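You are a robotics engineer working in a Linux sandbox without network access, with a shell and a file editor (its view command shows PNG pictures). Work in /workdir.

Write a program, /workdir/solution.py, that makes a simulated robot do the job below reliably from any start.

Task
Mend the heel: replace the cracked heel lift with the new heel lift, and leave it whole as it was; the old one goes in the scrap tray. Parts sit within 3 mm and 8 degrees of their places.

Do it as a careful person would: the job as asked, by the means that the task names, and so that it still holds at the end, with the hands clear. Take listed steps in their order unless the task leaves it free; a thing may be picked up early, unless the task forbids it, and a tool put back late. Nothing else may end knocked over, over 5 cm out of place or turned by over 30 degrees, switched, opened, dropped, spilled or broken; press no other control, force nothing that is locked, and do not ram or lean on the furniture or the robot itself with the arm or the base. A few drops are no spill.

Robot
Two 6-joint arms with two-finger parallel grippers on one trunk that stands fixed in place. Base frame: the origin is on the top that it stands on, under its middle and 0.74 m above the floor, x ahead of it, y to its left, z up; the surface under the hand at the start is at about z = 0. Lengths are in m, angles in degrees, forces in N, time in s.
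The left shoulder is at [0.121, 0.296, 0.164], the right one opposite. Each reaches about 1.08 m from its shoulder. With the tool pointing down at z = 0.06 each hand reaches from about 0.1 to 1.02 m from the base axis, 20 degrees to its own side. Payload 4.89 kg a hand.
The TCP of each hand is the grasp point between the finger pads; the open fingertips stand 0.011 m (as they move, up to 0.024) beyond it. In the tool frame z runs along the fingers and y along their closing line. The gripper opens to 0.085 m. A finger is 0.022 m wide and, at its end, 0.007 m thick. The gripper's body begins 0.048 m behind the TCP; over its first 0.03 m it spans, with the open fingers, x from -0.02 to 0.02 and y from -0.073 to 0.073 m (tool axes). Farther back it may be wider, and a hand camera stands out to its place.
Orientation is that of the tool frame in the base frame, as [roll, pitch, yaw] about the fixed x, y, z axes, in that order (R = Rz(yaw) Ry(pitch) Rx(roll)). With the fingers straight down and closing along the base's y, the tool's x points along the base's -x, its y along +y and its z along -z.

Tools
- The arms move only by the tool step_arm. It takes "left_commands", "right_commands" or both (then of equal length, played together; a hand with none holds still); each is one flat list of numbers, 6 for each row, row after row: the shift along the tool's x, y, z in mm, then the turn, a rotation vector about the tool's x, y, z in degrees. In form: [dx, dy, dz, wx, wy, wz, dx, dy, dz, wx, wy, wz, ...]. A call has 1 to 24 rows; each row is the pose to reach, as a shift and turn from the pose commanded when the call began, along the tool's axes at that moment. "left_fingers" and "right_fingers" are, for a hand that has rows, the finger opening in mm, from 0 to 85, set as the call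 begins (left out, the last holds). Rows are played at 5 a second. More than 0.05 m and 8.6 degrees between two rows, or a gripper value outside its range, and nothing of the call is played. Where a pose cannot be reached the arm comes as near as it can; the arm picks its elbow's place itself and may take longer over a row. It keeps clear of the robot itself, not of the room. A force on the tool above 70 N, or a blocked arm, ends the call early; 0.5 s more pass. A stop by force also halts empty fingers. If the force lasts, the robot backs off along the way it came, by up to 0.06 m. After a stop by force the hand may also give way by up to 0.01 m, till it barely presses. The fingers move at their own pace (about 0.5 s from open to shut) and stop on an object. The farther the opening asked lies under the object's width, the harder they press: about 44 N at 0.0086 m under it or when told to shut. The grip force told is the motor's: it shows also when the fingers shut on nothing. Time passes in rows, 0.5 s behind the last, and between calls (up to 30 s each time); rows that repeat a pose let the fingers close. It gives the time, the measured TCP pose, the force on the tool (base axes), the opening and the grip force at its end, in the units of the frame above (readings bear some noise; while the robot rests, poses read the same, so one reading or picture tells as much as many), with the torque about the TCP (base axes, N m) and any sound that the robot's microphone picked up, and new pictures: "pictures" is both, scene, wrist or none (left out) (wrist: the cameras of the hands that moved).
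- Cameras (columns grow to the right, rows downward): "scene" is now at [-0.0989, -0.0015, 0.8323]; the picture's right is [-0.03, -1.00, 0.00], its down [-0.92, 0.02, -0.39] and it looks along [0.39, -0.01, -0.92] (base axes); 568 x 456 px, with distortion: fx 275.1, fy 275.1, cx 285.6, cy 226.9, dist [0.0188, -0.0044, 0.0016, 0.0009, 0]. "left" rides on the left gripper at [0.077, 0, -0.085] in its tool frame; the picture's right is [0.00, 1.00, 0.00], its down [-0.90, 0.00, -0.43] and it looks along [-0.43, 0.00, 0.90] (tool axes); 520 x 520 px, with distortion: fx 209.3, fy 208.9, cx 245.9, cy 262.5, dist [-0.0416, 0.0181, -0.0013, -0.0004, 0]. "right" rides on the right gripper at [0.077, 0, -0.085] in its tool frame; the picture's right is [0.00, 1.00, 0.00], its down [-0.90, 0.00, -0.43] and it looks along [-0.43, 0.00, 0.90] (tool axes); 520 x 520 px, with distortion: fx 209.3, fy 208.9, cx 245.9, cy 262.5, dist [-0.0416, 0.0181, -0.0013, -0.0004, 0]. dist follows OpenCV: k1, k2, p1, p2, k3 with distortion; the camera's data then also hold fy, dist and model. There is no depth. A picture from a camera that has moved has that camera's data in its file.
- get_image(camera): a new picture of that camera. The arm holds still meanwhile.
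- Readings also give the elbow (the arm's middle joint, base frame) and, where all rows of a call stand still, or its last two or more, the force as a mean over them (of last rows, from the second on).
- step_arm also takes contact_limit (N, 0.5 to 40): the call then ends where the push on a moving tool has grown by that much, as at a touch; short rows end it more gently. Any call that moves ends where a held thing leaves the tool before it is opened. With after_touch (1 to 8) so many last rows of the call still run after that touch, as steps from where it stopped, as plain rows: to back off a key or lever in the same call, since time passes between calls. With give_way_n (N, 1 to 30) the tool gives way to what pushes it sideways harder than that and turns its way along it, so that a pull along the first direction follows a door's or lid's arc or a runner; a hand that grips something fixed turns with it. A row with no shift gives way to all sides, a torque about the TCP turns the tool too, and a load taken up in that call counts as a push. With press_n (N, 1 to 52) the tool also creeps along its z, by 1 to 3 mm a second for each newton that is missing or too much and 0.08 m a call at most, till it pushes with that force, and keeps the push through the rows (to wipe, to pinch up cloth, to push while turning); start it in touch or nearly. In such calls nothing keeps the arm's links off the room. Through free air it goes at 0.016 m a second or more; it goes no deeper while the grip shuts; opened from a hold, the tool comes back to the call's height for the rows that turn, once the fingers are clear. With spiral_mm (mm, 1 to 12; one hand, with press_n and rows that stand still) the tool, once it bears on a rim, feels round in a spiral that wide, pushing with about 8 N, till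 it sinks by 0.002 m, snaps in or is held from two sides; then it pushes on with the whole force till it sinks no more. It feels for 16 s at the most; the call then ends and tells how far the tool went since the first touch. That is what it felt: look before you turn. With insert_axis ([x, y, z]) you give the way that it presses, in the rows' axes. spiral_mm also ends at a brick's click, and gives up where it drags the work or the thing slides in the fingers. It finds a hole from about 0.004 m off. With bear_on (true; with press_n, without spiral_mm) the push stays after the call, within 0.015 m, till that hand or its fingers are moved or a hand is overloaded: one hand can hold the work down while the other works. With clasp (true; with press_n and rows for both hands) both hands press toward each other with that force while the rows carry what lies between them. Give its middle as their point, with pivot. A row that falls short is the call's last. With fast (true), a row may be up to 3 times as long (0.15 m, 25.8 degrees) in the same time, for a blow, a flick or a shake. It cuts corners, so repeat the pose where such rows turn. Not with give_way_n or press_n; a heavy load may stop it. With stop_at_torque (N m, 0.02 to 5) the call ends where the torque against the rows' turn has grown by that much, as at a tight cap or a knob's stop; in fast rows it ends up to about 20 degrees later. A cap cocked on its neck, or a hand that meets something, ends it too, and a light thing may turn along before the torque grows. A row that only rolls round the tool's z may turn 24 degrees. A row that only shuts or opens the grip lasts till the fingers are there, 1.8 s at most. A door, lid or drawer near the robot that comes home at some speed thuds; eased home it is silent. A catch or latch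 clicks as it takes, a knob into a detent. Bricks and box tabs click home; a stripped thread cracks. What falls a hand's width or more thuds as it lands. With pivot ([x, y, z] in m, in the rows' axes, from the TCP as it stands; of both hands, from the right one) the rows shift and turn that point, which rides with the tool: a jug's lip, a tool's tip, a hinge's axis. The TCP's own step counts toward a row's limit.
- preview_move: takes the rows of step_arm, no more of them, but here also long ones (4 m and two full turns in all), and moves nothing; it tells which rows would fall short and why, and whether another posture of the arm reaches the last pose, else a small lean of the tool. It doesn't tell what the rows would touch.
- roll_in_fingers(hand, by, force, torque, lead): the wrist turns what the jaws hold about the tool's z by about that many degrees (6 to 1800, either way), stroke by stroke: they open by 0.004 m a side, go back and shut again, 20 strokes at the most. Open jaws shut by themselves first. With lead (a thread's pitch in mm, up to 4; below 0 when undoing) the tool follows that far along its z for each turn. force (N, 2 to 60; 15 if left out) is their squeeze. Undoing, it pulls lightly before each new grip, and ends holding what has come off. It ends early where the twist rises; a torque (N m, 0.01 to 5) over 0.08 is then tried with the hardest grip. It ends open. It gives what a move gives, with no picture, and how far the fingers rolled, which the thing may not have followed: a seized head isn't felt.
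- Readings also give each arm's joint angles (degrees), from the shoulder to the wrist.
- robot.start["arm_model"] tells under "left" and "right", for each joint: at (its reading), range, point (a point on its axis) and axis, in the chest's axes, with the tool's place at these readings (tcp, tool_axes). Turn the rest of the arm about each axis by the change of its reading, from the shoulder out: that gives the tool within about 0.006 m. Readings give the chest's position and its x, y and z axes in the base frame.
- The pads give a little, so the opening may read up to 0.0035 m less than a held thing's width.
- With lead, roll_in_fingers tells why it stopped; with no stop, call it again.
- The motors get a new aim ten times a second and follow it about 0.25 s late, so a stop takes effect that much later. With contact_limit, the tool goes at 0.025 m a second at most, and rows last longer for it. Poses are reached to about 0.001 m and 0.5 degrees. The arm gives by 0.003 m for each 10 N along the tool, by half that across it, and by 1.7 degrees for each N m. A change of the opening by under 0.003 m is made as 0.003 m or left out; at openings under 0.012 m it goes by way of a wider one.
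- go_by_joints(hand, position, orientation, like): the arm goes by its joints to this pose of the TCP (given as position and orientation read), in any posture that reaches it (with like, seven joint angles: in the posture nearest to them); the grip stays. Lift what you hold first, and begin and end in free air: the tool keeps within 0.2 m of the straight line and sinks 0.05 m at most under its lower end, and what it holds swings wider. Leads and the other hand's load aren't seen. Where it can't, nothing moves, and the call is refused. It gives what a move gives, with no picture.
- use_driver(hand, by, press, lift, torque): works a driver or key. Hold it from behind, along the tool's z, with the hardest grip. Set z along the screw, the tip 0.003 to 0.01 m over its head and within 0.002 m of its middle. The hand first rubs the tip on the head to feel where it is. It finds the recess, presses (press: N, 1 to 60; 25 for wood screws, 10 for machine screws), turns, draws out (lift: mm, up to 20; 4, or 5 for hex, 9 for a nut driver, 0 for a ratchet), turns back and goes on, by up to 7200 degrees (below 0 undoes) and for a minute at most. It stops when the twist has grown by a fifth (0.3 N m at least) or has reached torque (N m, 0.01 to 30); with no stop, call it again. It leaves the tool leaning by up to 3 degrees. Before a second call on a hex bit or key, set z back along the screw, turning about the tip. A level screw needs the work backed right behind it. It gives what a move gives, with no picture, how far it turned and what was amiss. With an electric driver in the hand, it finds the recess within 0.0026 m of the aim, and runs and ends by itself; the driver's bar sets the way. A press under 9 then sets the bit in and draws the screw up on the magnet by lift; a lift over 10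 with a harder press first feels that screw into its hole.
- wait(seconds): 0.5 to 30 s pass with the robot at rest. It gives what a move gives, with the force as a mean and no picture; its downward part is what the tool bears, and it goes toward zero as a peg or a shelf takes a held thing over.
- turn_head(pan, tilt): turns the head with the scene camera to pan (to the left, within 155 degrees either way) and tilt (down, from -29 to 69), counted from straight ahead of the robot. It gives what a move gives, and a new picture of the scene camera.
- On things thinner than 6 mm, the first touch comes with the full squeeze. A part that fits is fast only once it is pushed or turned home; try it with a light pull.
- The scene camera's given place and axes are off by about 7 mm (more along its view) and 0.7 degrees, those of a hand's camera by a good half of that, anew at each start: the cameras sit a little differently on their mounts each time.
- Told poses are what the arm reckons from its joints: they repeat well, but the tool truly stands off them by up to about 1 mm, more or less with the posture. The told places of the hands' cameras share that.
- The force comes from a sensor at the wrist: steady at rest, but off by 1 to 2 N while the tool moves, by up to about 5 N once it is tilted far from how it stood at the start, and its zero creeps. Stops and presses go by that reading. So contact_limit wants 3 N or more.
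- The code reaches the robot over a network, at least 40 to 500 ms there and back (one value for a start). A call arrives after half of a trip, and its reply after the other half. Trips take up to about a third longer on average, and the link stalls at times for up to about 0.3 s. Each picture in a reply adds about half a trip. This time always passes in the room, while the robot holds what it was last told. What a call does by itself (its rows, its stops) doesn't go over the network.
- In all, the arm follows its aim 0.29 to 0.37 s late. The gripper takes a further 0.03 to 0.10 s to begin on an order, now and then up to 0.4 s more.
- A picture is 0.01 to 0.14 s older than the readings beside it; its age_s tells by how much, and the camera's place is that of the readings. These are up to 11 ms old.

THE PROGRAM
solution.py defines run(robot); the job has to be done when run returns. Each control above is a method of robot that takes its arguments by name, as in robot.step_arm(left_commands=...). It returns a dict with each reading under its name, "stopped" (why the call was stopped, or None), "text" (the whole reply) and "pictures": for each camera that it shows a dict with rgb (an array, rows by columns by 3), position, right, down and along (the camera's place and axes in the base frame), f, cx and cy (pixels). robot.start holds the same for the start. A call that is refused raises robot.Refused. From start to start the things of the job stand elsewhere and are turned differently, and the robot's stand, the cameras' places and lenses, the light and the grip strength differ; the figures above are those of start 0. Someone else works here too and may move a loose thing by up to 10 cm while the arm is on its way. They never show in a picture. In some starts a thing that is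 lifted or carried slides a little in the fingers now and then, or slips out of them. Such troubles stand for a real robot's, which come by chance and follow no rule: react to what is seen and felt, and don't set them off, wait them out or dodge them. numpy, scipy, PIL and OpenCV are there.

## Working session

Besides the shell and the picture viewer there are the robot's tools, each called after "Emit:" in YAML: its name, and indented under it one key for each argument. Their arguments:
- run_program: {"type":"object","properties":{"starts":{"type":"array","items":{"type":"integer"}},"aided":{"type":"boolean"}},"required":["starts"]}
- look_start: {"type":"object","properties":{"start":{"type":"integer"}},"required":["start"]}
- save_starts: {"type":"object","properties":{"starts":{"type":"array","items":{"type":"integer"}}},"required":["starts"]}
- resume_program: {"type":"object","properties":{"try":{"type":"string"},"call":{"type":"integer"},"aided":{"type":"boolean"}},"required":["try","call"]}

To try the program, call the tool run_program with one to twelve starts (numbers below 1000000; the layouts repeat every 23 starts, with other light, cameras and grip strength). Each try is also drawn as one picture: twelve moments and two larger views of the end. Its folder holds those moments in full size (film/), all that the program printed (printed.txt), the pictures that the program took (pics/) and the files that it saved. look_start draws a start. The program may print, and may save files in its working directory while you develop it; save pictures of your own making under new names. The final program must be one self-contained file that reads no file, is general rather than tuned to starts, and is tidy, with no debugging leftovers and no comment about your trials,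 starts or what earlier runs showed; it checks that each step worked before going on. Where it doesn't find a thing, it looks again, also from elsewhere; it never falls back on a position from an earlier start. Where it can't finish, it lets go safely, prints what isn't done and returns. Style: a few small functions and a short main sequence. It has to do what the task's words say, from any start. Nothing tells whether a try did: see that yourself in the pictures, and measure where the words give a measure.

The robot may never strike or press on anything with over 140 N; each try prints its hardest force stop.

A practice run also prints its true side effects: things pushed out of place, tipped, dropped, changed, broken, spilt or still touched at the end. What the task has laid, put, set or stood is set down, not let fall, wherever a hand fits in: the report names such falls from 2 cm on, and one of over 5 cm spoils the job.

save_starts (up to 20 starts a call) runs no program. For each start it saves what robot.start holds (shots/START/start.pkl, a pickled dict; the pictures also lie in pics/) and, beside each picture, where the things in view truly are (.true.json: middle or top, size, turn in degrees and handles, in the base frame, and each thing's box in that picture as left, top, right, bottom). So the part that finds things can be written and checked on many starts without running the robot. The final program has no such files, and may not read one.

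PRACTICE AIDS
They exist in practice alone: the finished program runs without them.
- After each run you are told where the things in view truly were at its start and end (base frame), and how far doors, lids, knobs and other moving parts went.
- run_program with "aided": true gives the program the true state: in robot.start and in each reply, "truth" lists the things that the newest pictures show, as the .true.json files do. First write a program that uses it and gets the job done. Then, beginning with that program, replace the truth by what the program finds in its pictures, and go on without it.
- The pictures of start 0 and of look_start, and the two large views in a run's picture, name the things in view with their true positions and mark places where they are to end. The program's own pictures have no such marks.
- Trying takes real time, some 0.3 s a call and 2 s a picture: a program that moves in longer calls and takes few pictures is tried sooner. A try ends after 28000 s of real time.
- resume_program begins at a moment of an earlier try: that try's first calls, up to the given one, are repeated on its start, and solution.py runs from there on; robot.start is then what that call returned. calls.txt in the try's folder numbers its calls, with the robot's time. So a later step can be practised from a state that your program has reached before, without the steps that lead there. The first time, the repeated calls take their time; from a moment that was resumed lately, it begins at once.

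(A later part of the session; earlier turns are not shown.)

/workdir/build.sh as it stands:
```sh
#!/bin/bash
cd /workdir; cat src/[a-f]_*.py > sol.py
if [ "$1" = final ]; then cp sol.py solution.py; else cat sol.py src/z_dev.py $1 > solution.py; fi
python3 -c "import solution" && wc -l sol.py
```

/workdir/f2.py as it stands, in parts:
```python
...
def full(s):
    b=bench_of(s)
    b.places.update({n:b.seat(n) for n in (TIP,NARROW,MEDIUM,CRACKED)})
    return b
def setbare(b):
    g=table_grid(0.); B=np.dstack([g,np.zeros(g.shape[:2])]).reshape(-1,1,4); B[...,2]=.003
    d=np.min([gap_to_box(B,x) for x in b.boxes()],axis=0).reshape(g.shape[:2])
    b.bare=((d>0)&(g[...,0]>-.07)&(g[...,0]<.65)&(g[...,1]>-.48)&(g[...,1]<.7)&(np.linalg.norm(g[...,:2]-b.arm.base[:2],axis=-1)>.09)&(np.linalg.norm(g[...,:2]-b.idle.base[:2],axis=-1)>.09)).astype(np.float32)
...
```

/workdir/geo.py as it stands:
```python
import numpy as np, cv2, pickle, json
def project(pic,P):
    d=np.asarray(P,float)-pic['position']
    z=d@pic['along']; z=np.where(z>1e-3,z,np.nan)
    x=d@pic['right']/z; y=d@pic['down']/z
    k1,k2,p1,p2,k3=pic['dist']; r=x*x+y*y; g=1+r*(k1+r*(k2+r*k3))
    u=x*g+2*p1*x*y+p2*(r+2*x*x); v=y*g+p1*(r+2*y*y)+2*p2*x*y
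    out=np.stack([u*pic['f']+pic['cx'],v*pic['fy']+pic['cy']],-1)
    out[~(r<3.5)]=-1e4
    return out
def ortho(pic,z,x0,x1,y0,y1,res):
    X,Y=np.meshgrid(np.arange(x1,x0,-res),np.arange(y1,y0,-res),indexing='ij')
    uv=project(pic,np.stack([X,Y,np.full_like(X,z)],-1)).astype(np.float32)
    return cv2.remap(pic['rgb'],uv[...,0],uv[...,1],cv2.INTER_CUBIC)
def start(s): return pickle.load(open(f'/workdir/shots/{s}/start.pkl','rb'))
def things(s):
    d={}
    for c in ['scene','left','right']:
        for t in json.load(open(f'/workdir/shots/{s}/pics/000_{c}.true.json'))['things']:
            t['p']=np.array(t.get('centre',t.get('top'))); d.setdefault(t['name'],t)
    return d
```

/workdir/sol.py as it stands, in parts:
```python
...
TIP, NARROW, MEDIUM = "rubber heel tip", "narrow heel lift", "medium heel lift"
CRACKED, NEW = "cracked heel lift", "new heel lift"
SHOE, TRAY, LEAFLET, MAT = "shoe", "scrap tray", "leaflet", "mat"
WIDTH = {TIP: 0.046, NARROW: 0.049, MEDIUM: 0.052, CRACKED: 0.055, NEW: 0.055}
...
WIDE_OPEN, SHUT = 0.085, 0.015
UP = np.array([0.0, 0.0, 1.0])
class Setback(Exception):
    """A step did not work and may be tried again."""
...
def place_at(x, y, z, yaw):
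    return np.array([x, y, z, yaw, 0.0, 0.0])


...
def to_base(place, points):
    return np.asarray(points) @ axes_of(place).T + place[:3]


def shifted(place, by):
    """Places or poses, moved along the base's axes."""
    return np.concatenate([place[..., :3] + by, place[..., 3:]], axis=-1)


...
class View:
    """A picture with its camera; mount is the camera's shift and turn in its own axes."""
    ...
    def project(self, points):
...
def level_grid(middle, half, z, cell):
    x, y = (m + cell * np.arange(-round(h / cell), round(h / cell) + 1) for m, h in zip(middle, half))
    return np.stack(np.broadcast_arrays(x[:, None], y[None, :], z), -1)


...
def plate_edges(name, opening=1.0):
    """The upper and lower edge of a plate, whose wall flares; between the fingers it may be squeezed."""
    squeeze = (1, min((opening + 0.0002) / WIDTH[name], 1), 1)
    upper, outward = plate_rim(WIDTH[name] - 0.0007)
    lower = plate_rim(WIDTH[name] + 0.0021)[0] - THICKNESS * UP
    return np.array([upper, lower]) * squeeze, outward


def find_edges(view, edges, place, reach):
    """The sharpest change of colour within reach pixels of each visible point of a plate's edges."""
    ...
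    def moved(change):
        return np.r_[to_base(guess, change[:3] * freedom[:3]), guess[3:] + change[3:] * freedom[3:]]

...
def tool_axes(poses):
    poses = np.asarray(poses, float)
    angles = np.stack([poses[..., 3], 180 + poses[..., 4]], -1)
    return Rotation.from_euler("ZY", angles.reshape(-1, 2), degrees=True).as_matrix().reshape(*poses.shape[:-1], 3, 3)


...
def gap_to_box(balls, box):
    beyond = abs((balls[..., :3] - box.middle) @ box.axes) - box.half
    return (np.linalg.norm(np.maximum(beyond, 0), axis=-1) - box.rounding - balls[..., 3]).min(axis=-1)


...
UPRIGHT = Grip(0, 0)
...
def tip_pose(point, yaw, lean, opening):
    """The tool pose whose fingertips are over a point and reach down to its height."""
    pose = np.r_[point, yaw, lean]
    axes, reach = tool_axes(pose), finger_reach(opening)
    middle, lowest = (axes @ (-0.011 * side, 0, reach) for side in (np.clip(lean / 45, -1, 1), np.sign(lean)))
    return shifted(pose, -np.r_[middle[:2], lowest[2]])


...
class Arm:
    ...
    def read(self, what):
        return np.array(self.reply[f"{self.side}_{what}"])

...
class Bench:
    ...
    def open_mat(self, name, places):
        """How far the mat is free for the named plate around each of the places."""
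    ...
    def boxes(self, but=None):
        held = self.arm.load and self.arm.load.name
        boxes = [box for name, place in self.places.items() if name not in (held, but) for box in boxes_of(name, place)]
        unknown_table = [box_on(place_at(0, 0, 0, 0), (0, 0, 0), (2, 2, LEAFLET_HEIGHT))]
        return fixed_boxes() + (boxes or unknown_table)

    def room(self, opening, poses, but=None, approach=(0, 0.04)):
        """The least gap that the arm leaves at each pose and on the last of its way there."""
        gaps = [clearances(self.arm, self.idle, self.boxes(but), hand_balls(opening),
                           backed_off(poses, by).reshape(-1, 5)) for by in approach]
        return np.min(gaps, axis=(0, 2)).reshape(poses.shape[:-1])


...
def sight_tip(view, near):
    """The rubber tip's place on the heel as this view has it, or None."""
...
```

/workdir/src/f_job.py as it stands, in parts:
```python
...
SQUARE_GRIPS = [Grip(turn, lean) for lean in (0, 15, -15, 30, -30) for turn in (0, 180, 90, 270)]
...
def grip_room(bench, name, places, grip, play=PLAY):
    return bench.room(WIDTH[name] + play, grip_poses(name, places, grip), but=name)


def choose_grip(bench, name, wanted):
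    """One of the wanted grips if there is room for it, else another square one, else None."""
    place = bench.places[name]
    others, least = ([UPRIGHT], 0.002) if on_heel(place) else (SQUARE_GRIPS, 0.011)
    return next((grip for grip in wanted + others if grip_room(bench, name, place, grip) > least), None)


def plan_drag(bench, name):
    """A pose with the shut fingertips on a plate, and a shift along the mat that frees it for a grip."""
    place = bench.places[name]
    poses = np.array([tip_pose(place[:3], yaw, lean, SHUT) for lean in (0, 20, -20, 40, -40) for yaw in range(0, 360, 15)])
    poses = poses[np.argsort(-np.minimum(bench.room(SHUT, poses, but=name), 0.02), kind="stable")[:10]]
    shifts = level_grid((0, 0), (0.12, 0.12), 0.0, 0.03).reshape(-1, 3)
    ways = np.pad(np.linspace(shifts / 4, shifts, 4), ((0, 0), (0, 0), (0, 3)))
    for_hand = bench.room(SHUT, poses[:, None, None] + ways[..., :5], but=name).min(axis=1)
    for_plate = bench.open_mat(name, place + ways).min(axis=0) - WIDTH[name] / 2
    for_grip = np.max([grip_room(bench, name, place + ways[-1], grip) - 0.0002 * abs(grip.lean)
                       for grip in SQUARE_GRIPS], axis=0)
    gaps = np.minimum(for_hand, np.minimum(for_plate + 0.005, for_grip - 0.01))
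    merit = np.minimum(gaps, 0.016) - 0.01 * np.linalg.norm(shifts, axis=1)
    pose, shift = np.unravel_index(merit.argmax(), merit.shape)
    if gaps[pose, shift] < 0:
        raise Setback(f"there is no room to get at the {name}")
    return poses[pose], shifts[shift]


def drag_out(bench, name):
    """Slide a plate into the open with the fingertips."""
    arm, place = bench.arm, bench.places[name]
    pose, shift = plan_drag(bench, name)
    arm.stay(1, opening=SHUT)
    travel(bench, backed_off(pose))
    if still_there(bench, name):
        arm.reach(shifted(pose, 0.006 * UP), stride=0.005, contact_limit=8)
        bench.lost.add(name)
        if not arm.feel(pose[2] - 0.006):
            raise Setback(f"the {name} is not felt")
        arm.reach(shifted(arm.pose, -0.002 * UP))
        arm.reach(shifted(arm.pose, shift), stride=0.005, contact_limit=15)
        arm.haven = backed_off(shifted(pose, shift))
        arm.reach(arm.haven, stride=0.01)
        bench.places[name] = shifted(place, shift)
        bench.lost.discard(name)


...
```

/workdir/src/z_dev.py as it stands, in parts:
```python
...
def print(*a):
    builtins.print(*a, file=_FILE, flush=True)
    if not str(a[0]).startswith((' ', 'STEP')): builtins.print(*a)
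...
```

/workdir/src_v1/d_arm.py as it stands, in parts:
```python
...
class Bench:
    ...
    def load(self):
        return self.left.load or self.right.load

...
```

View /workdir/m0.png

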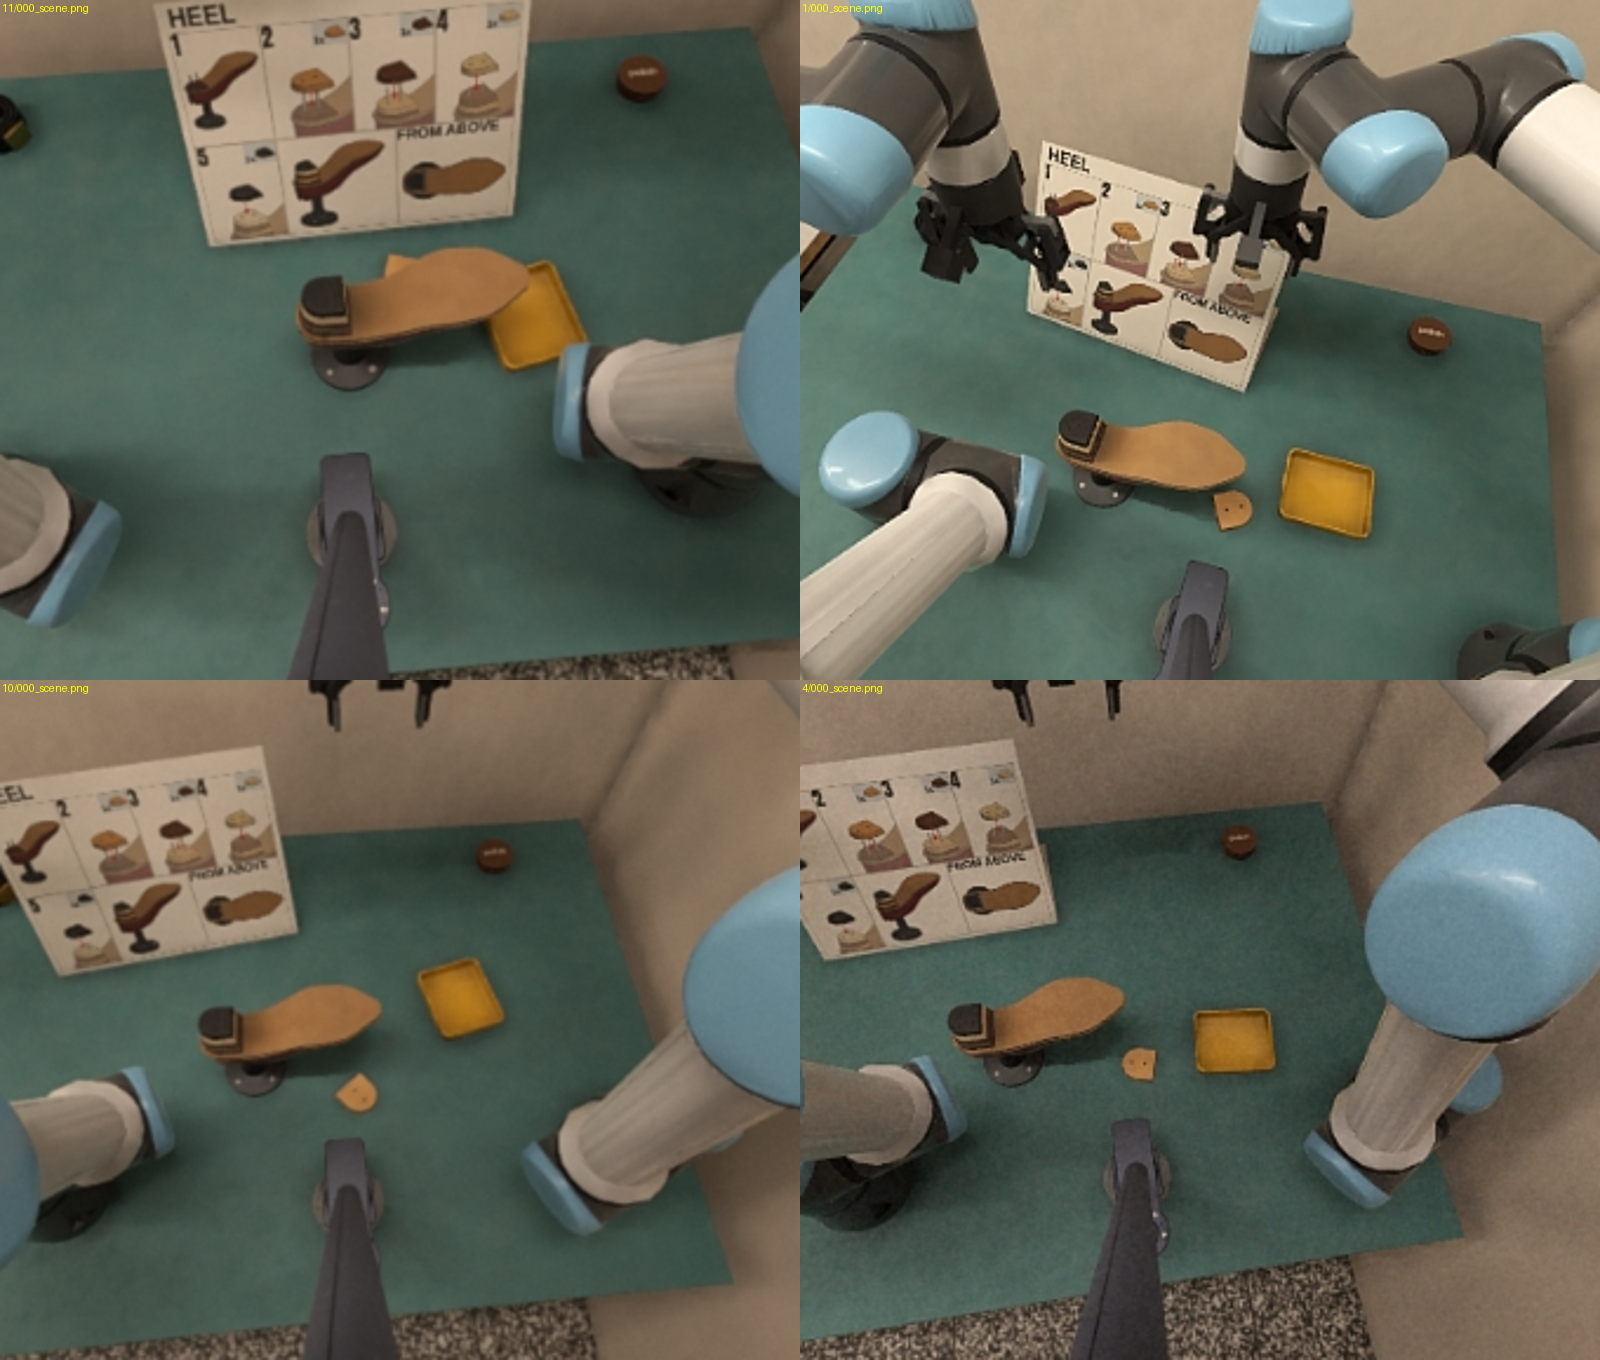

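```bash
cd /workdir; python3 - <<'EOF'
p='src/f_job.py'; s=open(p).read()
i=s.index("def plan_drag"); j=s.index("def drag_out")
s=s[:i]+'''def touch_poses(bench, name):
    """A choice of roomy poses with the shut fingertips on top of a plate."""
    points = to_base(bench.places[name], level_grid((0, 0), (0.013, 0.013), 0.0, 0.013).reshape(-1, 3))
    poses = np.array([tip_pose(point, yaw, lean, SHUT)
                      for lean, yaw, point in product(range(-45, 46, 15), range(0, 360, 15), points)])
    gaps = bench.room(SHUT, poses, but=name)
    roomy = poses[gaps > min(gaps.max() - 0.004, 0.012)]
    return roomy[::len(roomy) // 60 + 1]


def plan_drag(bench, name):
    """A pose that touches a plate, and a shift along the mat that brings it nearer to a roomy grip."""
    poses = touch_poses(bench, name)
    ways = np.array([[place_at(step * np.cos(heading), step * np.sin(heading), 0, 0)
                      for heading in np.radians(range(0, 360, 20))] for step in np.arange(0, 0.15, 0.02)])
    places = bench.places[name] + ways
    for_hand = bench.room(SHUT, poses[:, None, None] + ways[..., :5], but=name)
    for_plate = bench.open_mat(name, places) - WIDTH[name] / 2 + 0.005
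    gaps = np.minimum.accumulate(np.minimum(for_hand, for_plate), axis=1)[:, 1:]
    for_grip = np.max([grip_room(bench, name, places[1:], grip) - 0.0002 * abs(grip.lean) for grip in SQUARE_GRIPS], axis=0)
    effort = 0.02 * np.linalg.norm(ways[1:], axis=-1) + 0.00005 * abs(poses[:, 4, None, None])
    merit = np.where(gaps > 0.002, 2 * np.minimum(gaps, 0.014) + np.minimum(for_grip, 0.025) - effort, -np.inf)
    pose, step, heading = np.unravel_index(merit.argmax(), merit.shape)
    if gaps[pose, step, heading] <= 0.002:
        raise Setback(f"there is no room to get at the {name}")
    return poses[pose], ways[1 + step, heading, :3]


'''+s[j:]
open(p,'w').write(s)
EOF
./build.sh
cat > f3.py <<'EOF'
from f2 import *
for s in map(int,sys.argv[1:]):
    out=[]; rng=np.random.default_rng(s)
    for k in range(10):
        b=full(s)
        if k: moved(b,NEW,rng)
        o=''
        for it in range(4):
            setbare(b)
            g=choose_grip(b,NEW,[UPRIGHT])
            if g: o+='U' if g==UPRIGHT else '%d/%d'%g; break
            p0=b.places[NEW]
            try:
                t=time.time(); pose,shift=plan_drag(b,NEW); t=time.time()-t
                gap=b.room(SHUT,np.linspace(pose,shifted(pose,shift),12),but=NEW).min()
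                b.places[NEW]=shifted(p0,shift)
                o+='D(l%d,%d,g%d)>'%(pose[4],1000*np.linalg.norm(shift),gap*1000)
            except Setback: o+='FAIL%s'%(p0[:2]*1000).astype(int); break
        out.append(o)
    print(s,' '.join(out),flush=True)
print(t)
EOF
export OMP_NUM_THREADS=1 OPENBLAS_NUM_THREADS=1; python3 f3.py 1 2 4 6 > o1 & python3 f3.py 10 11 14 > o2; wait; cat o1 o2
```

```text
1128 sol.py
1 D(l-30,120,g15)>180/0 D(l-15,60,g14)>180/-15 D(l45,80,g14)>270/-15 FAIL[143  40] D(l-15,100,g21)>180/-15 FAIL[123  48] FAIL[145  43] D(l-45,60,g13)>270/-30 D(l-45,80,g5)>D(l-30,120,g17)>180/0 D(l-30,80,g19)>0/15
2 180/-15 D(l-45,59,g19)>180/-30 0/15 D(l-30,59,g17)>180/-15 D(l-45,60,g19)>180/-30 180/-15 180/-15 0/30 180/-30 D(l-30,60,g17)>90/15
4 0/-30 D(l-45,40,g19)>0/-30 D(l-45,80,g14)>0/-15 D(l0,40,g14)>90/0 0/-15 0/-30 D(l-30,40,g21)>180/15 D(l30,80,g16)>270/15 D(l-45,59,g17)>0/-30 D(l-45,40,g18)>180/30
6 D(l45,100,g15)>90/15 FAIL[178  50] 0/30 0/30 D(l-45,80,g15)>180/-30 D(l-45,60,g17)>0/15 180/-30 D(l-45,80,g10)>180/-15 D(l-30,40,g20)>180/-15 D(l-30,40,g18)>90/15
1.729642629623413
10 D(l-30,80,g13)>270/0 FAIL[221  -4] D(l-45,80,g15)>90/15 D(l-15,40,g20)>270/-15 90/0 D(l-30,80,g16)>90/15 270/-15 D(l-30,80,g16)>180/15 D(l-45,20,g4)>D(l-45,19,g2)>D(l-45,20,g2)>D(l-45,19,g2)> D(l-45,20,g1)>D(l-45,20,g3)>D(l-45,19,g3)>D(l-45,20,g3)>
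11 D(l0,40,g15)>D(l0,140,g17)>U D(l45,60,g10)>D(l0,140,g16)>270/15 D(l-15,20,g12)>D(l0,20,g19)>D(l0,59,g14)>D(l0,20,g14)> D(l-30,20,g5)>D(l-30,20,g5)>D(l45,20,g7)>D(l45,20,g7)> D(l0,80,g17)>U D(l-30,20,g7)>D(l-30,40,g6)>D(l-30,20,g5)>D(l45,20,g6)> D(l-30,20,g6)>D(l-30,20,g6)>D(l-30,20,g6)>D(l-30,20,g6)> D(l0,60,g13)>D(l0,20,g14)>D(l0,140,g16)>180/15 FAIL[ 250 -103] D(l-30,20,g5)>D(l-30,40,g5)>D(l-30,20,g7)>D(l-30,20,g5)>
14 180/15 D(l-15,79,g4)>U D(l0,39,g13)>180/0 D(l-45,100,g7)>180/0 U D(l-15,60,g14)>U D(l-15,60,g9)>180/-15 180/15 180/30 U
0.6960084438323975
```

```bash
cd /workdir; python3 - <<'EOF'
p='src/f_job.py'; s=open(p).read()
s=s.replace("product(range(-45, 46, 15), range(0, 360, 15), points)","product((*range(-45, 61, 15), 68), range(0, 360, 15), points)")
i=s.index("    effort = 0.02"); j=s.index("    pose, step, heading = np.unr")
s=s[:i]+'''    overhead = np.pad(places[1:, :, None, :3] + 0.13 * UP, ((0, 0),) * 3 + ((0, 1),))
    headroom = np.min([gap_to_box(overhead, box) for box in bench.boxes(name)], axis=0)
    gain = np.clip(for_grip, 0, 0.025) + 0.5 * np.minimum(headroom, 0.09)
    effort = 0.02 * np.linalg.norm(ways[1:], axis=-1) + 0.0001 * abs(poses[:, 4, None, None])
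    merit = np.where(gaps > 0.002, 4 * np.minimum(gaps, 0.012) + gain - effort, -np.inf)
'''+s[j:]
open(p,'w').write(s)
EOF
./build.sh; python3 -c "
from sol import *
print(tool_axes([0,0,0,0,60]))"
export OMP_NUM_THREADS=1 OPENBLAS_NUM_THREADS=1; python3 f3.py 1 2 4 6 > o1 & python3 f3.py 10 11 14 > o2; wait; cat o1 o2; grep -h "LOOK" runs/{008_start17,010_start6,010_start2}/printed.txt | grep -o "'new': ([^)]*)" | uniq | head -30
```

```text
1131 sol.py
[[-0.5        0.        -0.8660254]
 [ 0.         1.         0.       ]
 [ 0.8660254  0.        -0.5      ]]
1 D(l-30,120,g13)>180/0 D(l-15,80,g14)>0/15 D(l60,100,g12)>270/-15 D(l60,40,g7)>D(l45,120,g13)>90/0 D(l-15,119,g15)>0/15 D(l60,40,g4)>D(l45,140,g13)>0/15 D(l60,40,g3)>D(l60,60,g10)>D(l-30,120,g17)>0/15 D(l-45,60,g13)>270/-30 D(l-45,80,g5)>D(l-30,139,g15)>0/15 D(l-30,100,g27)>0/15
2 180/-15 D(l60,100,g12)>0/15 0/15 D(l-30,80,g13)>U D(l60,140,g17)>0/30 180/-15 180/-15 0/30 180/-30 D(l-30,100,g21)>180/0
4 0/-30 D(l-45,100,g12)>U D(l-45,120,g13)>U D(l-15,140,g11)>270/30 0/-15 0/-30 D(l-30,80,g16)>U D(l30,119,g14)>180/15 D(l-45,120,g13)>U D(l-30,100,g12)>U
6 D(l45,120,g12)>180/0 D(l68,140,g2)>U 0/30 0/30 D(l-45,140,g13)>U D(l-45,100,g16)>U 180/-30 D(l60,40,g14)>D(l-45,80,g14)>180/-15 D(l-30,100,g20)>180/0 D(l-30,80,g18)>90/0
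2.110055446624756
10 D(l-30,100,g13)>180/0 D(l68,120,g2)>180/15 D(l-45,80,g12)>90/0 D(l-15,60,g13)>180/0 90/0 D(l-30,100,g13)>U 270/-15 D(l-30,100,g12)>U D(l-45,20,g4)>D(l-45,20,g4)>D(l-45,20,g4)>D(l-45,20,g4)> D(l-45,20,g2)>D(l-45,20,g4)>D(l-45,20,g4)>D(l-45,20,g4)>
11 D(l0,80,g13)>D(l0,119,g13)>U D(l45,40,g11)>D(l0,60,g12)>D(l0,140,g11)>U D(l15,20,g14)>D(l0,20,g14)>D(l0,20,g13)>D(l0,20,g12)> D(l-30,20,g2)>D(l45,60,g7)>D(l30,100,g14)>270/15 D(l0,140,g13)>U D(l-30,20,g7)>D(l-30,20,g7)>D(l-30,20,g7)>D(l-30,20,g7)> D(l-30,20,g6)>D(l-30,20,g5)>D(l-30,20,g7)>D(l45,40,g9)> D(l15,100,g12)>D(l0,140,g12)>U FAIL[ 250 -103] D(l-30,20,g7)>D(l-30,20,g7)>D(l-30,20,g7)>D(l-30,20,g7)>
14 180/15 D(l60,80,g11)>180/0 D(l0,39,g13)>180/0 D(l-45,100,g7)>180/0 U D(l-15,60,g13)>U D(l-15,20,g15)>270/-15 180/15 180/30 U
0.8298358917236328
'new': (227, -112, 5, 31.0, 0)
'new': (216, -188, 5, 32.0, 0)
'new': (215, -195, 5, 32.0, 0)
'new': (280, 209, 199, -90.0, 1)
'new': (280, 209, 189, -90.0, 2)
'new': (280, 210, 140, -90.0, 0)
'new': (112, 2, 5, 82.0, 0)
'new': (68, 71, 5, 83.0, 0)
'new': (250, -68, 5, 70.0, 0)
'new': (383, -260, 5, 70.0, 0)
'new': (230, 211, 196, -90.0, 5)
'new': (230, 211, 186, -90.0, 5)
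'new': (230, 209, 140, -90.0, 0)
'new': (230, 210, 140, -90.0, 0)
```

```bash
cd /workdir; python3 - <<'EOF'
p='src/f_job.py'; s=open(p).read()
i=s.index("def touch_poses"); j=s.index("def drag_out")
s=s[:i]+'''def touch_poses(bench, name):
    """A choice of roomy poses with the shut fingertips on top of a plate."""
    points = to_base(bench.places[name], level_grid((0, 0), (0.013, 0.013), 0.0, 0.013).reshape(-1, 3))
    leans = (-45, -30, -15, 0, 15, 30, 45, 60, 68)
    poses = np.array([tip_pose(point, yaw, lean, SHUT) for lean, yaw, point in product(leans, range(0, 360, 15), points)])
    gaps = bench.room(SHUT, poses, but=name)
    roomy = poses[gaps > min(gaps.max() - 0.008, 0.012)]
    return roomy[::len(roomy) // 60 + 1]


def openness(bench, name, places):
    """How well a plate could be got at in each place: the room for a grip and the room overhead."""
    for_grip = np.max([grip_room(bench, name, places, grip) - 0.0002 * abs(grip.lean) for grip in SQUARE_GRIPS], axis=0)
    overhead = places[..., None, :4] * (1, 1, 0, 0) + (0, 0, 0.14, 0)
    headroom = np.min([gap_to_box(overhead, box) for box in bench.boxes(name)], axis=0)
    return np.clip(for_grip, 0, 0.025) + 0.5 * np.minimum(headroom, 0.09)


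def plan_drag(bench, name):
    """A pose that touches a plate, and a clear shift along the mat that brings it more into the open."""
    poses = touch_poses(bench, name)
    ways = np.array([[place_at(length * np.cos(heading), length * np.sin(heading), 0, 0)
                      for heading in np.radians(range(0, 360, 15))] for length in np.arange(0, 0.17, 0.02)])
    places = bench.places[name] + ways
    for_hand = bench.room(SHUT, poses[:, None, None] + ways[..., :5], but=name)
    for_plate = bench.open_mat(name, places) - WIDTH[name] / 2 + 0.005
    gaps = np.minimum.accumulate(np.minimum(for_hand, for_plate), axis=1)
    merit = openness(bench, name, places) - 0.02 * np.linalg.norm(ways, axis=-1)
    gain = (merit - merit[0]) * np.clip(gaps - 0.001, 0, 0.012) * (1 - abs(poses[:, 4, None, None]) / 200)
    if gain.max() <= 0:
        raise Setback(f"there is no room to get at the {name}")
    pose, length, heading = np.unravel_index(gain.argmax(), gain.shape)
    return poses[pose], ways[length, heading, :3]


'''+s[j:]
open(p,'w').write(s)
from geo import things
print(things(2)['new heel lift'],things(6)['new heel lift'])
EOF
./build.sh
export OMP_NUM_THREADS=1 OPENBLAS_NUM_THREADS=1; python3 f3.py 1 2 4 6 > o1 & python3 f3.py 10 11 14 > o2; wait; cat o1 o2
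```

```text
{'name': 'new heel lift', 'centre': [0.25, -0.068, 0.005], 'size': [0.055, 0.055, 0.01], 'yaw': 70.0, 'tilt': 0, 'foot_top_z': [0.0, 0.01], 'box': [297, 216, 315, 233], 'p': array([ 0.25 , -0.068,  0.005])} {'name': 'new heel lift', 'centre': [0.112, 0.002, 0.005], 'size': [0.055, 0.055, 0.01], 'yaw': 82.0, 'tilt': 0, 'foot_top_z': [0.0, 0.01], 'box': [269, 243, 285, 256], 'p': array([0.112, 0.002, 0.005])}
1135 sol.py
1 D(l-30,120,g13)>180/0 D(l-15,80,g14)>0/15 D(l60,100,g12)>270/-15 D(l60,40,g7)>D(l45,120,g12)>90/0 D(l-15,120,g14)>0/15 D(l60,40,g4)>D(l45,139,g12)>0/15 D(l60,40,g3)>D(l45,160,g9)>0/15 D(l-45,60,g14)>270/-30 D(l-45,80,g5)>D(l-30,120,g17)>U D(l-30,100,g15)>0/15
2 180/-15 D(l60,100,g12)>0/15 0/15 D(l-30,80,g13)>180/0 D(l60,140,g16)>0/30 180/-15 180/-15 0/30 180/-30 D(l-30,100,g21)>180/0
4 0/-30 D(l-45,100,g19)>U D(l-45,120,g14)>U D(l-15,80,g16)>180/15 0/-15 0/-30 D(l-30,80,g16)>U D(l30,120,g13)>270/15 D(l-45,120,g13)>U D(l-30,100,g12)>U
6 D(l45,120,g14)>90/0 D(l68,140,g2)>U 0/30 0/30 D(l-45,140,g15)>U D(l-45,100,g19)>U 180/-30 D(l60,160,g10)>U D(l-30,100,g20)>180/0 D(l-30,80,g17)>U
3.207374095916748
10 D(l-30,100,g13)>180/0 D(l68,139,g2)>U D(l-45,80,g15)>90/0 D(l-15,60,g13)>180/0 90/0 D(l-30,100,g13)>180/0 270/-15 D(l-30,100,g13)>180/0 FAIL[212  45] FAIL[219  49]
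11 D(l0,160,g13)>180/0 D(l45,80,g8)>D(l0,120,g14)>U D(l15,80,g11)>D(l0,160,g15)>180/0 D(l-30,20,g2)>D(l45,60,g7)>D(l-15,160,g15)>U D(l0,100,g19)>U D(l-30,20,g5)>D(l45,20,g3)>D(l30,140,g6)>U D(l45,20,g2)>D(l30,140,g6)>U D(l0,160,g13)>D(l0,80,g19)>180/0 FAIL[ 250 -103] D(l-30,20,g4)>D(l-30,20,g6)>D(l30,120,g9)>270/15
14 180/15 D(l60,80,g8)>180/0 D(l0,39,g13)>180/0 D(l-45,120,g9)>180/0 U D(l-15,60,g13)>180/0 D(l-15,160,g7)>270/0 180/15 180/30 U
1.1695575714111328
```

Emit:
run_program:
  starts: [0,1,3,6]
  aided: true

```text
start 0: the program ran to its end; ended at 420 s after 230 calls; force stops 0; side effects: none; picture: runs/013_start0/film.png
truly, at the start (base frame, m): new heel lift middle [0.112, -0.116, 0.005], turned -7.0 degrees; medium heel lift middle [0.23, 0.21, 0.15], turned -90.0 degrees; narrow heel lift middle [0.23, 0.21, 0.16], turned -90.0 degrees; rubber heel tip middle [0.23, 0.21, 0.17], turned -90.0 degrees; cracked heel lift middle [0.23, 0.21, 0.14], turned -90.0 degrees; heel scrap top [0.357, -0.089, 0.004], turned 87.0 degrees; leaflet middle [0.446, 0.301, 0.133], turned -111.0 degrees
truly, at the end (base frame, m): new heel lift middle [0.23, 0.21, 0.14], turned -91.0 degrees; medium heel lift middle [0.23, 0.21, 0.15], turned -91.0 degrees; narrow heel lift middle [0.23, 0.21, 0.16], turned -90.0 degrees; rubber heel tip middle [0.23, 0.21, 0.17], turned -90.0 degrees; cracked heel lift middle [0.359, -0.088, 0.009], turned 40.0 degrees; heel scrap top [0.357, -0.089, 0.004], turned 87.0 degrees; leaflet middle [0.446, 0.301, 0.133], turned -111.0 degrees
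fit the new heel lift: the new heel lift has left the fingers
fit the new heel lift: the new heel lift has left the fingers
fasten the rubber heel tip: the rubber heel tip has missed the pins
The heel is mended.

start 1: the program ran to its end; ended at 386 s after 184 calls; force stops 0; side effects: none; picture: runs/013_start1/film.png
truly, at the start (base frame, m): new heel lift middle [0.184, -0.018, 0.005], turned 118.0 degrees; medium heel lift middle [0.18, 0.21, 0.15], turned -90.0 degrees; narrow heel lift middle [0.18, 0.21, 0.16], turned -90.0 degrees; rubber heel tip middle [0.18, 0.21, 0.17], turned -90.0 degrees; cracked heel lift middle [0.18, 0.21, 0.14], turned -90.0 degrees; heel scrap top [0.244, -0.146, 0.004], turned 91.0 degrees; leaflet middle [0.506, 0.204, 0.133], turned -97.0 degrees; scrap tray middle [0.244, -0.146, 0.013], turned 91.0 degrees
truly, at the end (base frame, m): new heel lift middle [0.18, 0.209, 0.14], turned -90.0 degrees; medium heel lift middle [0.18, 0.209, 0.15], turned -90.0 degrees; narrow heel lift middle [0.18, 0.209, 0.16], turned -90.0 degrees; rubber heel tip middle [0.18, 0.21, 0.17], turned -91.0 degrees; cracked heel lift middle [0.241, -0.147, 0.009], turned -135.0 degrees; heel scrap top [0.244, -0.146, 0.004], turned 91.0 degrees; leaflet middle [0.506, 0.204, 0.133], turned -97.0 degrees
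The heel is mended.

start 3: the program ran to its end; ended at 434 s after 215 calls; force stops 0; side effects: none; picture: runs/013_start3/film.png
truly, at the start (base frame, m): new heel lift middle [0.177, -0.336, 0.005], turned -5.0 degrees; medium heel lift middle [0.23, 0.11, 0.15], turned -90.0 degrees; narrow heel lift middle [0.23, 0.11, 0.16], turned -90.0 degrees; rubber heel tip middle [0.23, 0.11, 0.17], turned -90.0 degrees; cracked heel lift middle [0.23, 0.11, 0.14], turned -90.0 degrees; heel scrap top [0.331, -0.078, 0.004], turned -70.0 degrees; leaflet middle [0.557, 0.107, 0.133], turned -84.0 degrees; rolled belt middle [0.63, 0.57, 0.017], turned 53.0 degrees; polish tin lid middle [0.63, -0.38, 0.019], turned -90.0 degrees
truly, at the end (base frame, m): new heel lift middle [0.099, 0.149, 0.005], turned -149.0 degrees; medium heel lift middle [0.326, 0.325, 0.005], turned -89.0 degrees; narrow heel lift middle [0.374, 0.075, 0.005], turned -88.0 degrees; rubber heel tip middle [0.325, 0.2, 0.005], turned -89.0 degrees; cracked heel lift middle [0.343, -0.081, 0.009], turned -138.0 degrees; heel scrap top [0.331, -0.078, 0.004], turned -70.0 degrees; leaflet middle [0.557, 0.107, 0.133], turned -84.0 degrees
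fit the new heel lift: the new heel lift does not go down on the pins
fit the new heel lift: the new heel lift does not go down on the pins
fit the new heel lift: the new heel lift does not go down on the pins
fit the new heel lift: the new heel lift does not go down on the pins
fit the new heel lift: the new heel lift does not go down on the pins
fit the new heel lift: the new heel lift does not go down on the pins
fit the new heel lift: the new heel lift does not go down on the pins
Not done: fit the new heel lift; fit the medium heel lift; fit the narrow heel lift; fasten the rubber heel tip

start 6: the program ran to its end; ended at 388 s after 211 calls; force stops 0; side effects: none; picture: runs/013_start6/film.png
truly, at the start (base frame, m): new heel lift middle [0.112, 0.002, 0.005], turned 82.0 degrees; medium heel lift middle [0.18, 0.21, 0.15], turned -90.0 degrees; narrow heel lift middle [0.18, 0.21, 0.16], turned -90.0 degrees; rubber heel tip middle [0.18, 0.21, 0.17], turned -90.0 degrees; cracked heel lift middle [0.18, 0.21, 0.14], turned -90.0 degrees; heel scrap top [0.24, -0.198, 0.004], turned -101.0 degrees; leaflet middle [0.518, 0.299, 0.133], turned -92.0 degrees
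truly, at the end (base frame, m): new heel lift middle [0.18, 0.21, 0.14], turned -91.0 degrees; medium heel lift middle [0.18, 0.209, 0.15], turned -91.0 degrees; narrow heel lift middle [0.18, 0.21, 0.16], turned -90.0 degrees; rubber heel tip middle [0.18, 0.21, 0.17], turned -90.0 degrees; cracked heel lift middle [0.238, -0.197, 0.009], turned -144.0 degrees; heel scrap top [0.24, -0.198, 0.004], turned -101.0 degrees; leaflet middle [0.518, 0.299, 0.133], turned -92.0 degrees
measure the heel: the views of the heel do not agree
fasten the rubber heel tip: the fingers have not closed on the rubber heel tip
The heel is mended.
```

```bash
cd /workdir; for s in 0 1 3 6; do echo == $s; grep -E "sight_tip|calibrate|touch_top" runs/013_start$s/log.txt | sed 's/ 0.0 0.0\]/]/g; s/^ *sight_tip \[[^]]*\] -> //' | tr '\n' ' ' | cut -c1-1200; echo; done; python3 cal.py 013_start0 013_start1 013_start3 013_start6
```

```text
== 0
[236.8 208.6 171.5 -89.5]  [238.1 207.6 170.4 -89.3]  [231.7 218.2 169.6 -89.7]  [232.2 214.1 170.4 -89.5]  [235.7 212.1 170.0 -89.5]  [223.5 215.0 169.6 -89.7]  [226.0 218.9 166.1 -89.3]  [226.1 216.3 171.2 -89.6]     touch_top  -> 0.176     calibrate  -> ([-3.6 -5.0 -4.6 -0.6 -0.2 0.6], [230.5 210.2 176.0 -90.4])     touch_top  -> 0.1815     touch_top  -> 0.1773     touch_top  -> 0.1761  

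== 1
[183.9 207.3 165.1 -90.1]  [181.5 209.9 171.1 -89.5]  [183.3 214.3 163.2 -90.4]  [184.6 213.0 169.2 -90.5]  [176.8 214.4 162.5 -90.4]  [179.6 215.5 161.9 -90.2]  [179.3 214.6 163.6 -90.3]     touch_top  -> 0.1757     calibrate  -> ([-2.0 -0.2 -10.7 -0.3 0.2 -0.1], [180.3 209.5 175.7 -90.3])     touch_top  -> 0.1772     touch_top  -> 0.1757  

== 3
[236.7 106.7 162.8 -89.8]  [234.8 109.5 168.7 -89.3]  [234.7 119.0 159.6 -90.2]  [237.1 116.2 167.2 -90.3]  [237.2 112.9 160.4 -89.9]  [234.1 113.2 174.9 -89.7]  None  [230.1 109.0 175.6 -89.8]     touch_top  -> 0.1752     calibrate  -> ([-1.7 4.9 -10.6 1.8 -0.3 -0.6], [231.0 109.7 175.2 -88.7])  

== 6
[178.0 208.9 176.8 -90.3]  [179.0 207.7 177.3 -90.5]  [179.5 210.3 176.8 -90.3]  [178.5 206.9 177.3 -90.2]  [180.2 210.3 176.7 -90.3]  [183.1 212.8 171.7 -90.5]  [183.0 210.7 177.0 -90.4]     touch_top  -> 0.175  [177.9 209.0 177.1 -90.3]  [178.8 207.6 176.8 -90.4]  [179.5 210.1 177.1 -90.6]  [178.2 206.9 177.7 -90.2]  [180.1 210.2 176.6 -90.2]  [183.2 212.3 172.2 -90.7]  [183.0 210.9 177.0 -90.1]     touch_top  -> 0.175     calibrate  -> ([2.0 -4.0 4.6 -1.0 0.2 0.0], [180.0 210.3 175.0 -90.5])     touch_top  -> 0.1764     touch_top  -> 0.1751  

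013_start0 19 used [0. 0. 0. 0. 0. 0.] f (209.3, 208.9) [-0.04  0.02]
     [-4.23 -5.21 -3.65 -0.5  -0.11  0.36  0.    0.78 -0.46  0.38] 0.80
     [-4.77 -6.99 -8.08 -1.11  0.1   0.41  3.37  0.78 -0.42  0.22] 0.77
013_start1 17 used [ -1.96  -0.2  -10.7   -0.28   0.22  -0.06] f (209.3, 208.9) [-0.04  0.02]
     [  0.31  -0.18 -11.08  -0.37  -0.48  -0.44  -0.     0.44  -0.58   0.72] 0.69
     [ 0.71  0.35 -8.62 -0.13 -0.63 -0.43 -1.57  0.39 -0.53  0.41] 0.69
013_start3 6 used [0. 0. 0. 0. 0. 0.] f (209.3, 208.9) [-0.04  0.02]
     [ -5.33  -6.17 -13.43  -1.5    0.71  -0.02  -0.    -0.08   0.49   0.41] 0.53
     [ -5.34  -6.31 -14.08  -1.53   0.71  -0.02   0.43  -0.09   0.48   0.39] 0.53
013_start6 20 used [0. 0. 0. 0. 0. 0.] f (209.3, 208.9) [-0.04  0.02]
     [ 3.01 -4.51  4.3  -1.22 -0.24 -0.48 -0.    0.15 -0.18 -0.13] 0.72
     [ 2.99 -4.56  4.11 -1.24 -0.23 -0.48  0.14  0.15 -0.18 -0.12] 0.72
```

```bash
cd /workdir; n=$(grep -n -m1 "sight_load" runs/013_start3/log.txt | cut -d: -f1); tail -n +$((n-2)) runs/013_start3/log.txt | head -32 | cut -c1-180
```

```text
   #109 l t=241.7 [231.1 106.7 216.8 91.5 0.0] F [-0.5, 0.2, -0.7] o 0.0548  ['IN [-1.  0. 17.] y-0 t0']
   #110 LOOK 19 {'new': (231, 108, 199, -89.0, 0), 'med': (326, 325, 5, -89.0, 0), 'nar': (374, 75, 5, -88.0, 0), 'rub': (325, 200, 5, -89.0, 0), 'cra': (343, -81, 9, -138.0, 0), '
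   sight_load [231.0 109.7 204.7 -88.7 0.0 0.0] -> [230.5 113.5 201.1 -88.1 -0.0 0.0] 
   #111 l t=244.0 [232.1 103.0 208.9 91.0 0.1] F [0.3, 0.1, 0.0] o 0.0548 {'contact_limit': 8} ['IN [-1.  0. 17.] y-0 t0']
   #112 LOOK 20 {'new': (232, 104, 192, -89.0, 0), 'med': (326, 325, 5, -89.0, 0), 'nar': (374, 75, 5, -88.0, 0), 'rub': (325, 200, 5, -89.0, 0), 'cra': (343, -81, 9, -138.0, 0), '
   sight_load [231.6 109.8 193.2 -88.7 0.0 0.0] -> [231.1 110.1 193.5 -88.4 -0.1 0.0] 
   line_up new heel lift -> [232.0 102.6 208.6 90.7 0.0] 
   #113 l t=248.0 [231.7 103.1 193.3 91.0 0.1] F [0.2, -0.1, 1.1] o 0.0548 {'contact_limit': 6} ['IN [-1. -0. 17.] y-0 t0', 'stopped in row 11 (left hand): TOUCH']
   #114 l t=250.7 [232.1 102.7 193.2 91.0 0.2] F [-1.8, 2.2, 14.1] o 0.0548 {'press_n': 14} ['IN [-1.  0. 17.] y-0 t0']
   #115 l t=252.0 [232.1 102.8 193.8 91.0 0.1] F [-0.1, -0.3, -0.1] o 0.0548  ['IN [-1.  0. 17.] y-0 t0']
   #116 l t=253.7 [232.2 102.6 193.2 91.0 -0.1] F [0.1, -0.2, 0.2] o 0.0548 {'contact_limit': 6} ['IN [-1.  0. 17.] y-0 t0', 'stopped in row 4 (left hand): TOUCH']
   #117 l t=256.4 [232.0 102.7 193.2 91.0 0.1] F [0.4, 0.7, 12.0] o 0.0548 {'press_n': 14} ['IN [-1. -0. 17.] y0 t0']
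   #118 l t=257.7 [231.6 102.7 193.2 91.0 -0.1] F [0.2, -0.2, 0.6] o 0.0548  ['IN [-1. -1. 17.] y-0 t0']
   #119 l t=259.3 [231.6 102.7 193.2 91.0 -0.1] F [0.4, -0.3, 0.8] o 0.0548 {'contact_limit': 6} ['IN [-1. -0. 17.] y-0 t0', 'stopped in row 3 (left hand): TOUCH']
   #120 l t=261.9 [231.7 102.5 193.2 91.0 0.2] F [-2.2, 2.5, 13.6] o 0.0548 {'press_n': 14} ['IN [-2. -0. 17.] y-0 t0']
   #121 l t=263.2 [231.7 102.5 193.2 91.0 0.1] F [0.0, 0.5, 0.8] o 0.0548  ['IN [-2. -0. 17.] y-0 t0']
fit the new heel lift: the new heel lift does not go down on the pins
   #122 l t=265.3 [230.8 107.3 217.3 91.0 -0.1] F [-0.8, 0.1, -0.6] o 0.0548 {'contact_limit': 25} ['IN [-1. -0. 17.] y-0 t0']
   #123 l t=266.6 [231.7 106.6 217.2 91.5 0.1] F [-0.8, -0.1, -0.6] o 0.0548  ['IN [-1. -0. 17.] y-1 t0']
   #124 LOOK 21 {'new': (232, 108, 200, -89.0, 0), 'med': (326, 325, 5, -89.0, 0), 'nar': (374, 75, 5, -88.0, 0), 'rub': (325, 200, 5, -89.0, 0), 'cra': (343, -81, 9, -138.0, 0), '
   sight_load [231.6 109.6 205.1 -88.7 0.0 0.0] -> [231.2 113.5 201.8 -87.9 -0.1 0.0] 
   #125 l t=268.8 [230.9 102.6 209.1 91.0 -0.1] F [-0.7, 0.1, 0.4] o 0.0548 {'contact_limit': 8} ['IN [-1. -0. 17.] y-0 t0']
   #126 LOOK 22 {'new': (231, 104, 192, -89.0, 0), 'med': (326, 325, 5, -89.0, 0), 'nar': (374, 75, 5, -88.0, 0), 'rub': (325, 200, 5, -89.0, 0), 'cra': (343, -81, 9, -138.0, 0), '
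   sight_load [230.5 109.5 193.7 -88.7 0.0 0.0] -> [230.0 109.3 193.7 -88.6 0.1 0.0] 
   line_up new heel lift -> [231.8 103.1 208.6 91.0 0.0] 
   #127 l t=272.7 [231.0 102.6 193.0 91.0 0.1] F [-0.6, 0.1, 0.7] o 0.0548 {'contact_limit': 6} ['IN [-1.  0. 17.] y-0 t0', 'stopped in row 11 (left hand): TOUCH']
   #128 l t=275.4 [231.6 102.3 193.0 91.0 0.3] F [-2.4, 2.3, 13.6] o 0.0548 {'press_n': 14} ['IN [-1. -0. 17.] y-0 t0']
   #129 l t=276.7 [231.6 102.2 193.0 91.0 0.1] F [-0.4, 0.3, 0.8] o 0.0548  ['IN [-1. -0. 17.] y-0 t0']
   #130 l t=278.4 [231.7 102.1 193.0 91.0 0.1] F [-0.5, 0.2, 0.8] o 0.0548 {'contact_limit': 6} ['IN [-1. -0. 17.] y-0 t0', 'stopped in row 3 (left hand): TOUCH']
   #131 l t=281.0 [231.6 102.1 193.0 91.0 0.3] F [0.0, 0.9, 12.8] o 0.0548 {'press_n': 14} ['IN [-1. -0. 17.] y-0 t0']
   #132 l t=282.3 [231.4 102.7 193.0 91.0 0.1] F [-0.1, -0.2, 0.1] o 0.0548  ['IN [-1. -1. 17.] y-0 t0']
   #133 l t=283.8 [231.8 102.5 193.0 91.0 0.0] F [-0.1, -0.3, -0.2] o 0.0548 {'contact_limit': 6} ['IN [-1. -0. 17.] y-0 t0', 'stopped in row 3 (left hand): TOUCH']
```

```bash
cd /workdir; cat > v7.py <<'EOF'
import pickle, numpy as np, cv2, sys
from sol import *
np.set_printoptions(suppress=True,precision=1,linewidth=200)
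run=sys.argv[1]; L=pickle.load(open(f'runs/{run}/log.pkl','rb'))
ims=[]
for i in range(5,13):
    l=L[i]; v=View(l['pic']); t=l['truth'][TIP]; g=place_at(*t['centre'][:2],.175,t['yaw'])
    p=sight_tip(v,g); q=g if p is None else p
    c=v.project(q[:3]); h=int(np.ptp(v.project(to_base(q,plate_edges(TIP)[0][1])),axis=0).max()*.8); k=190/h
    M=np.array([[k,0,190-k*c[0]],[0,k,190-k*c[1]]])
    im=cv2.warpAffine((255*(np.asarray(l['pic']['rgb'])/255)**.6).astype(np.uint8),M,(380,380),flags=cv2.INTER_CUBIC)
    if p is not None:
        s=find_edges(v,plate_edges(TIP),p,1.5)
        for u in v.project(to_base(p,s.points)): cv2.circle(im,tuple((k*(u-c)+190).astype(int)),1,(255,0,255),-1)
    ims.append(im)
cv2.imwrite('v1.png',np.vstack([np.hstack(ims[:4]),np.hstack(ims[4:])])[...,::-1])
EOF
python3 v7.py 013_start3
```

```text
(no output)
```

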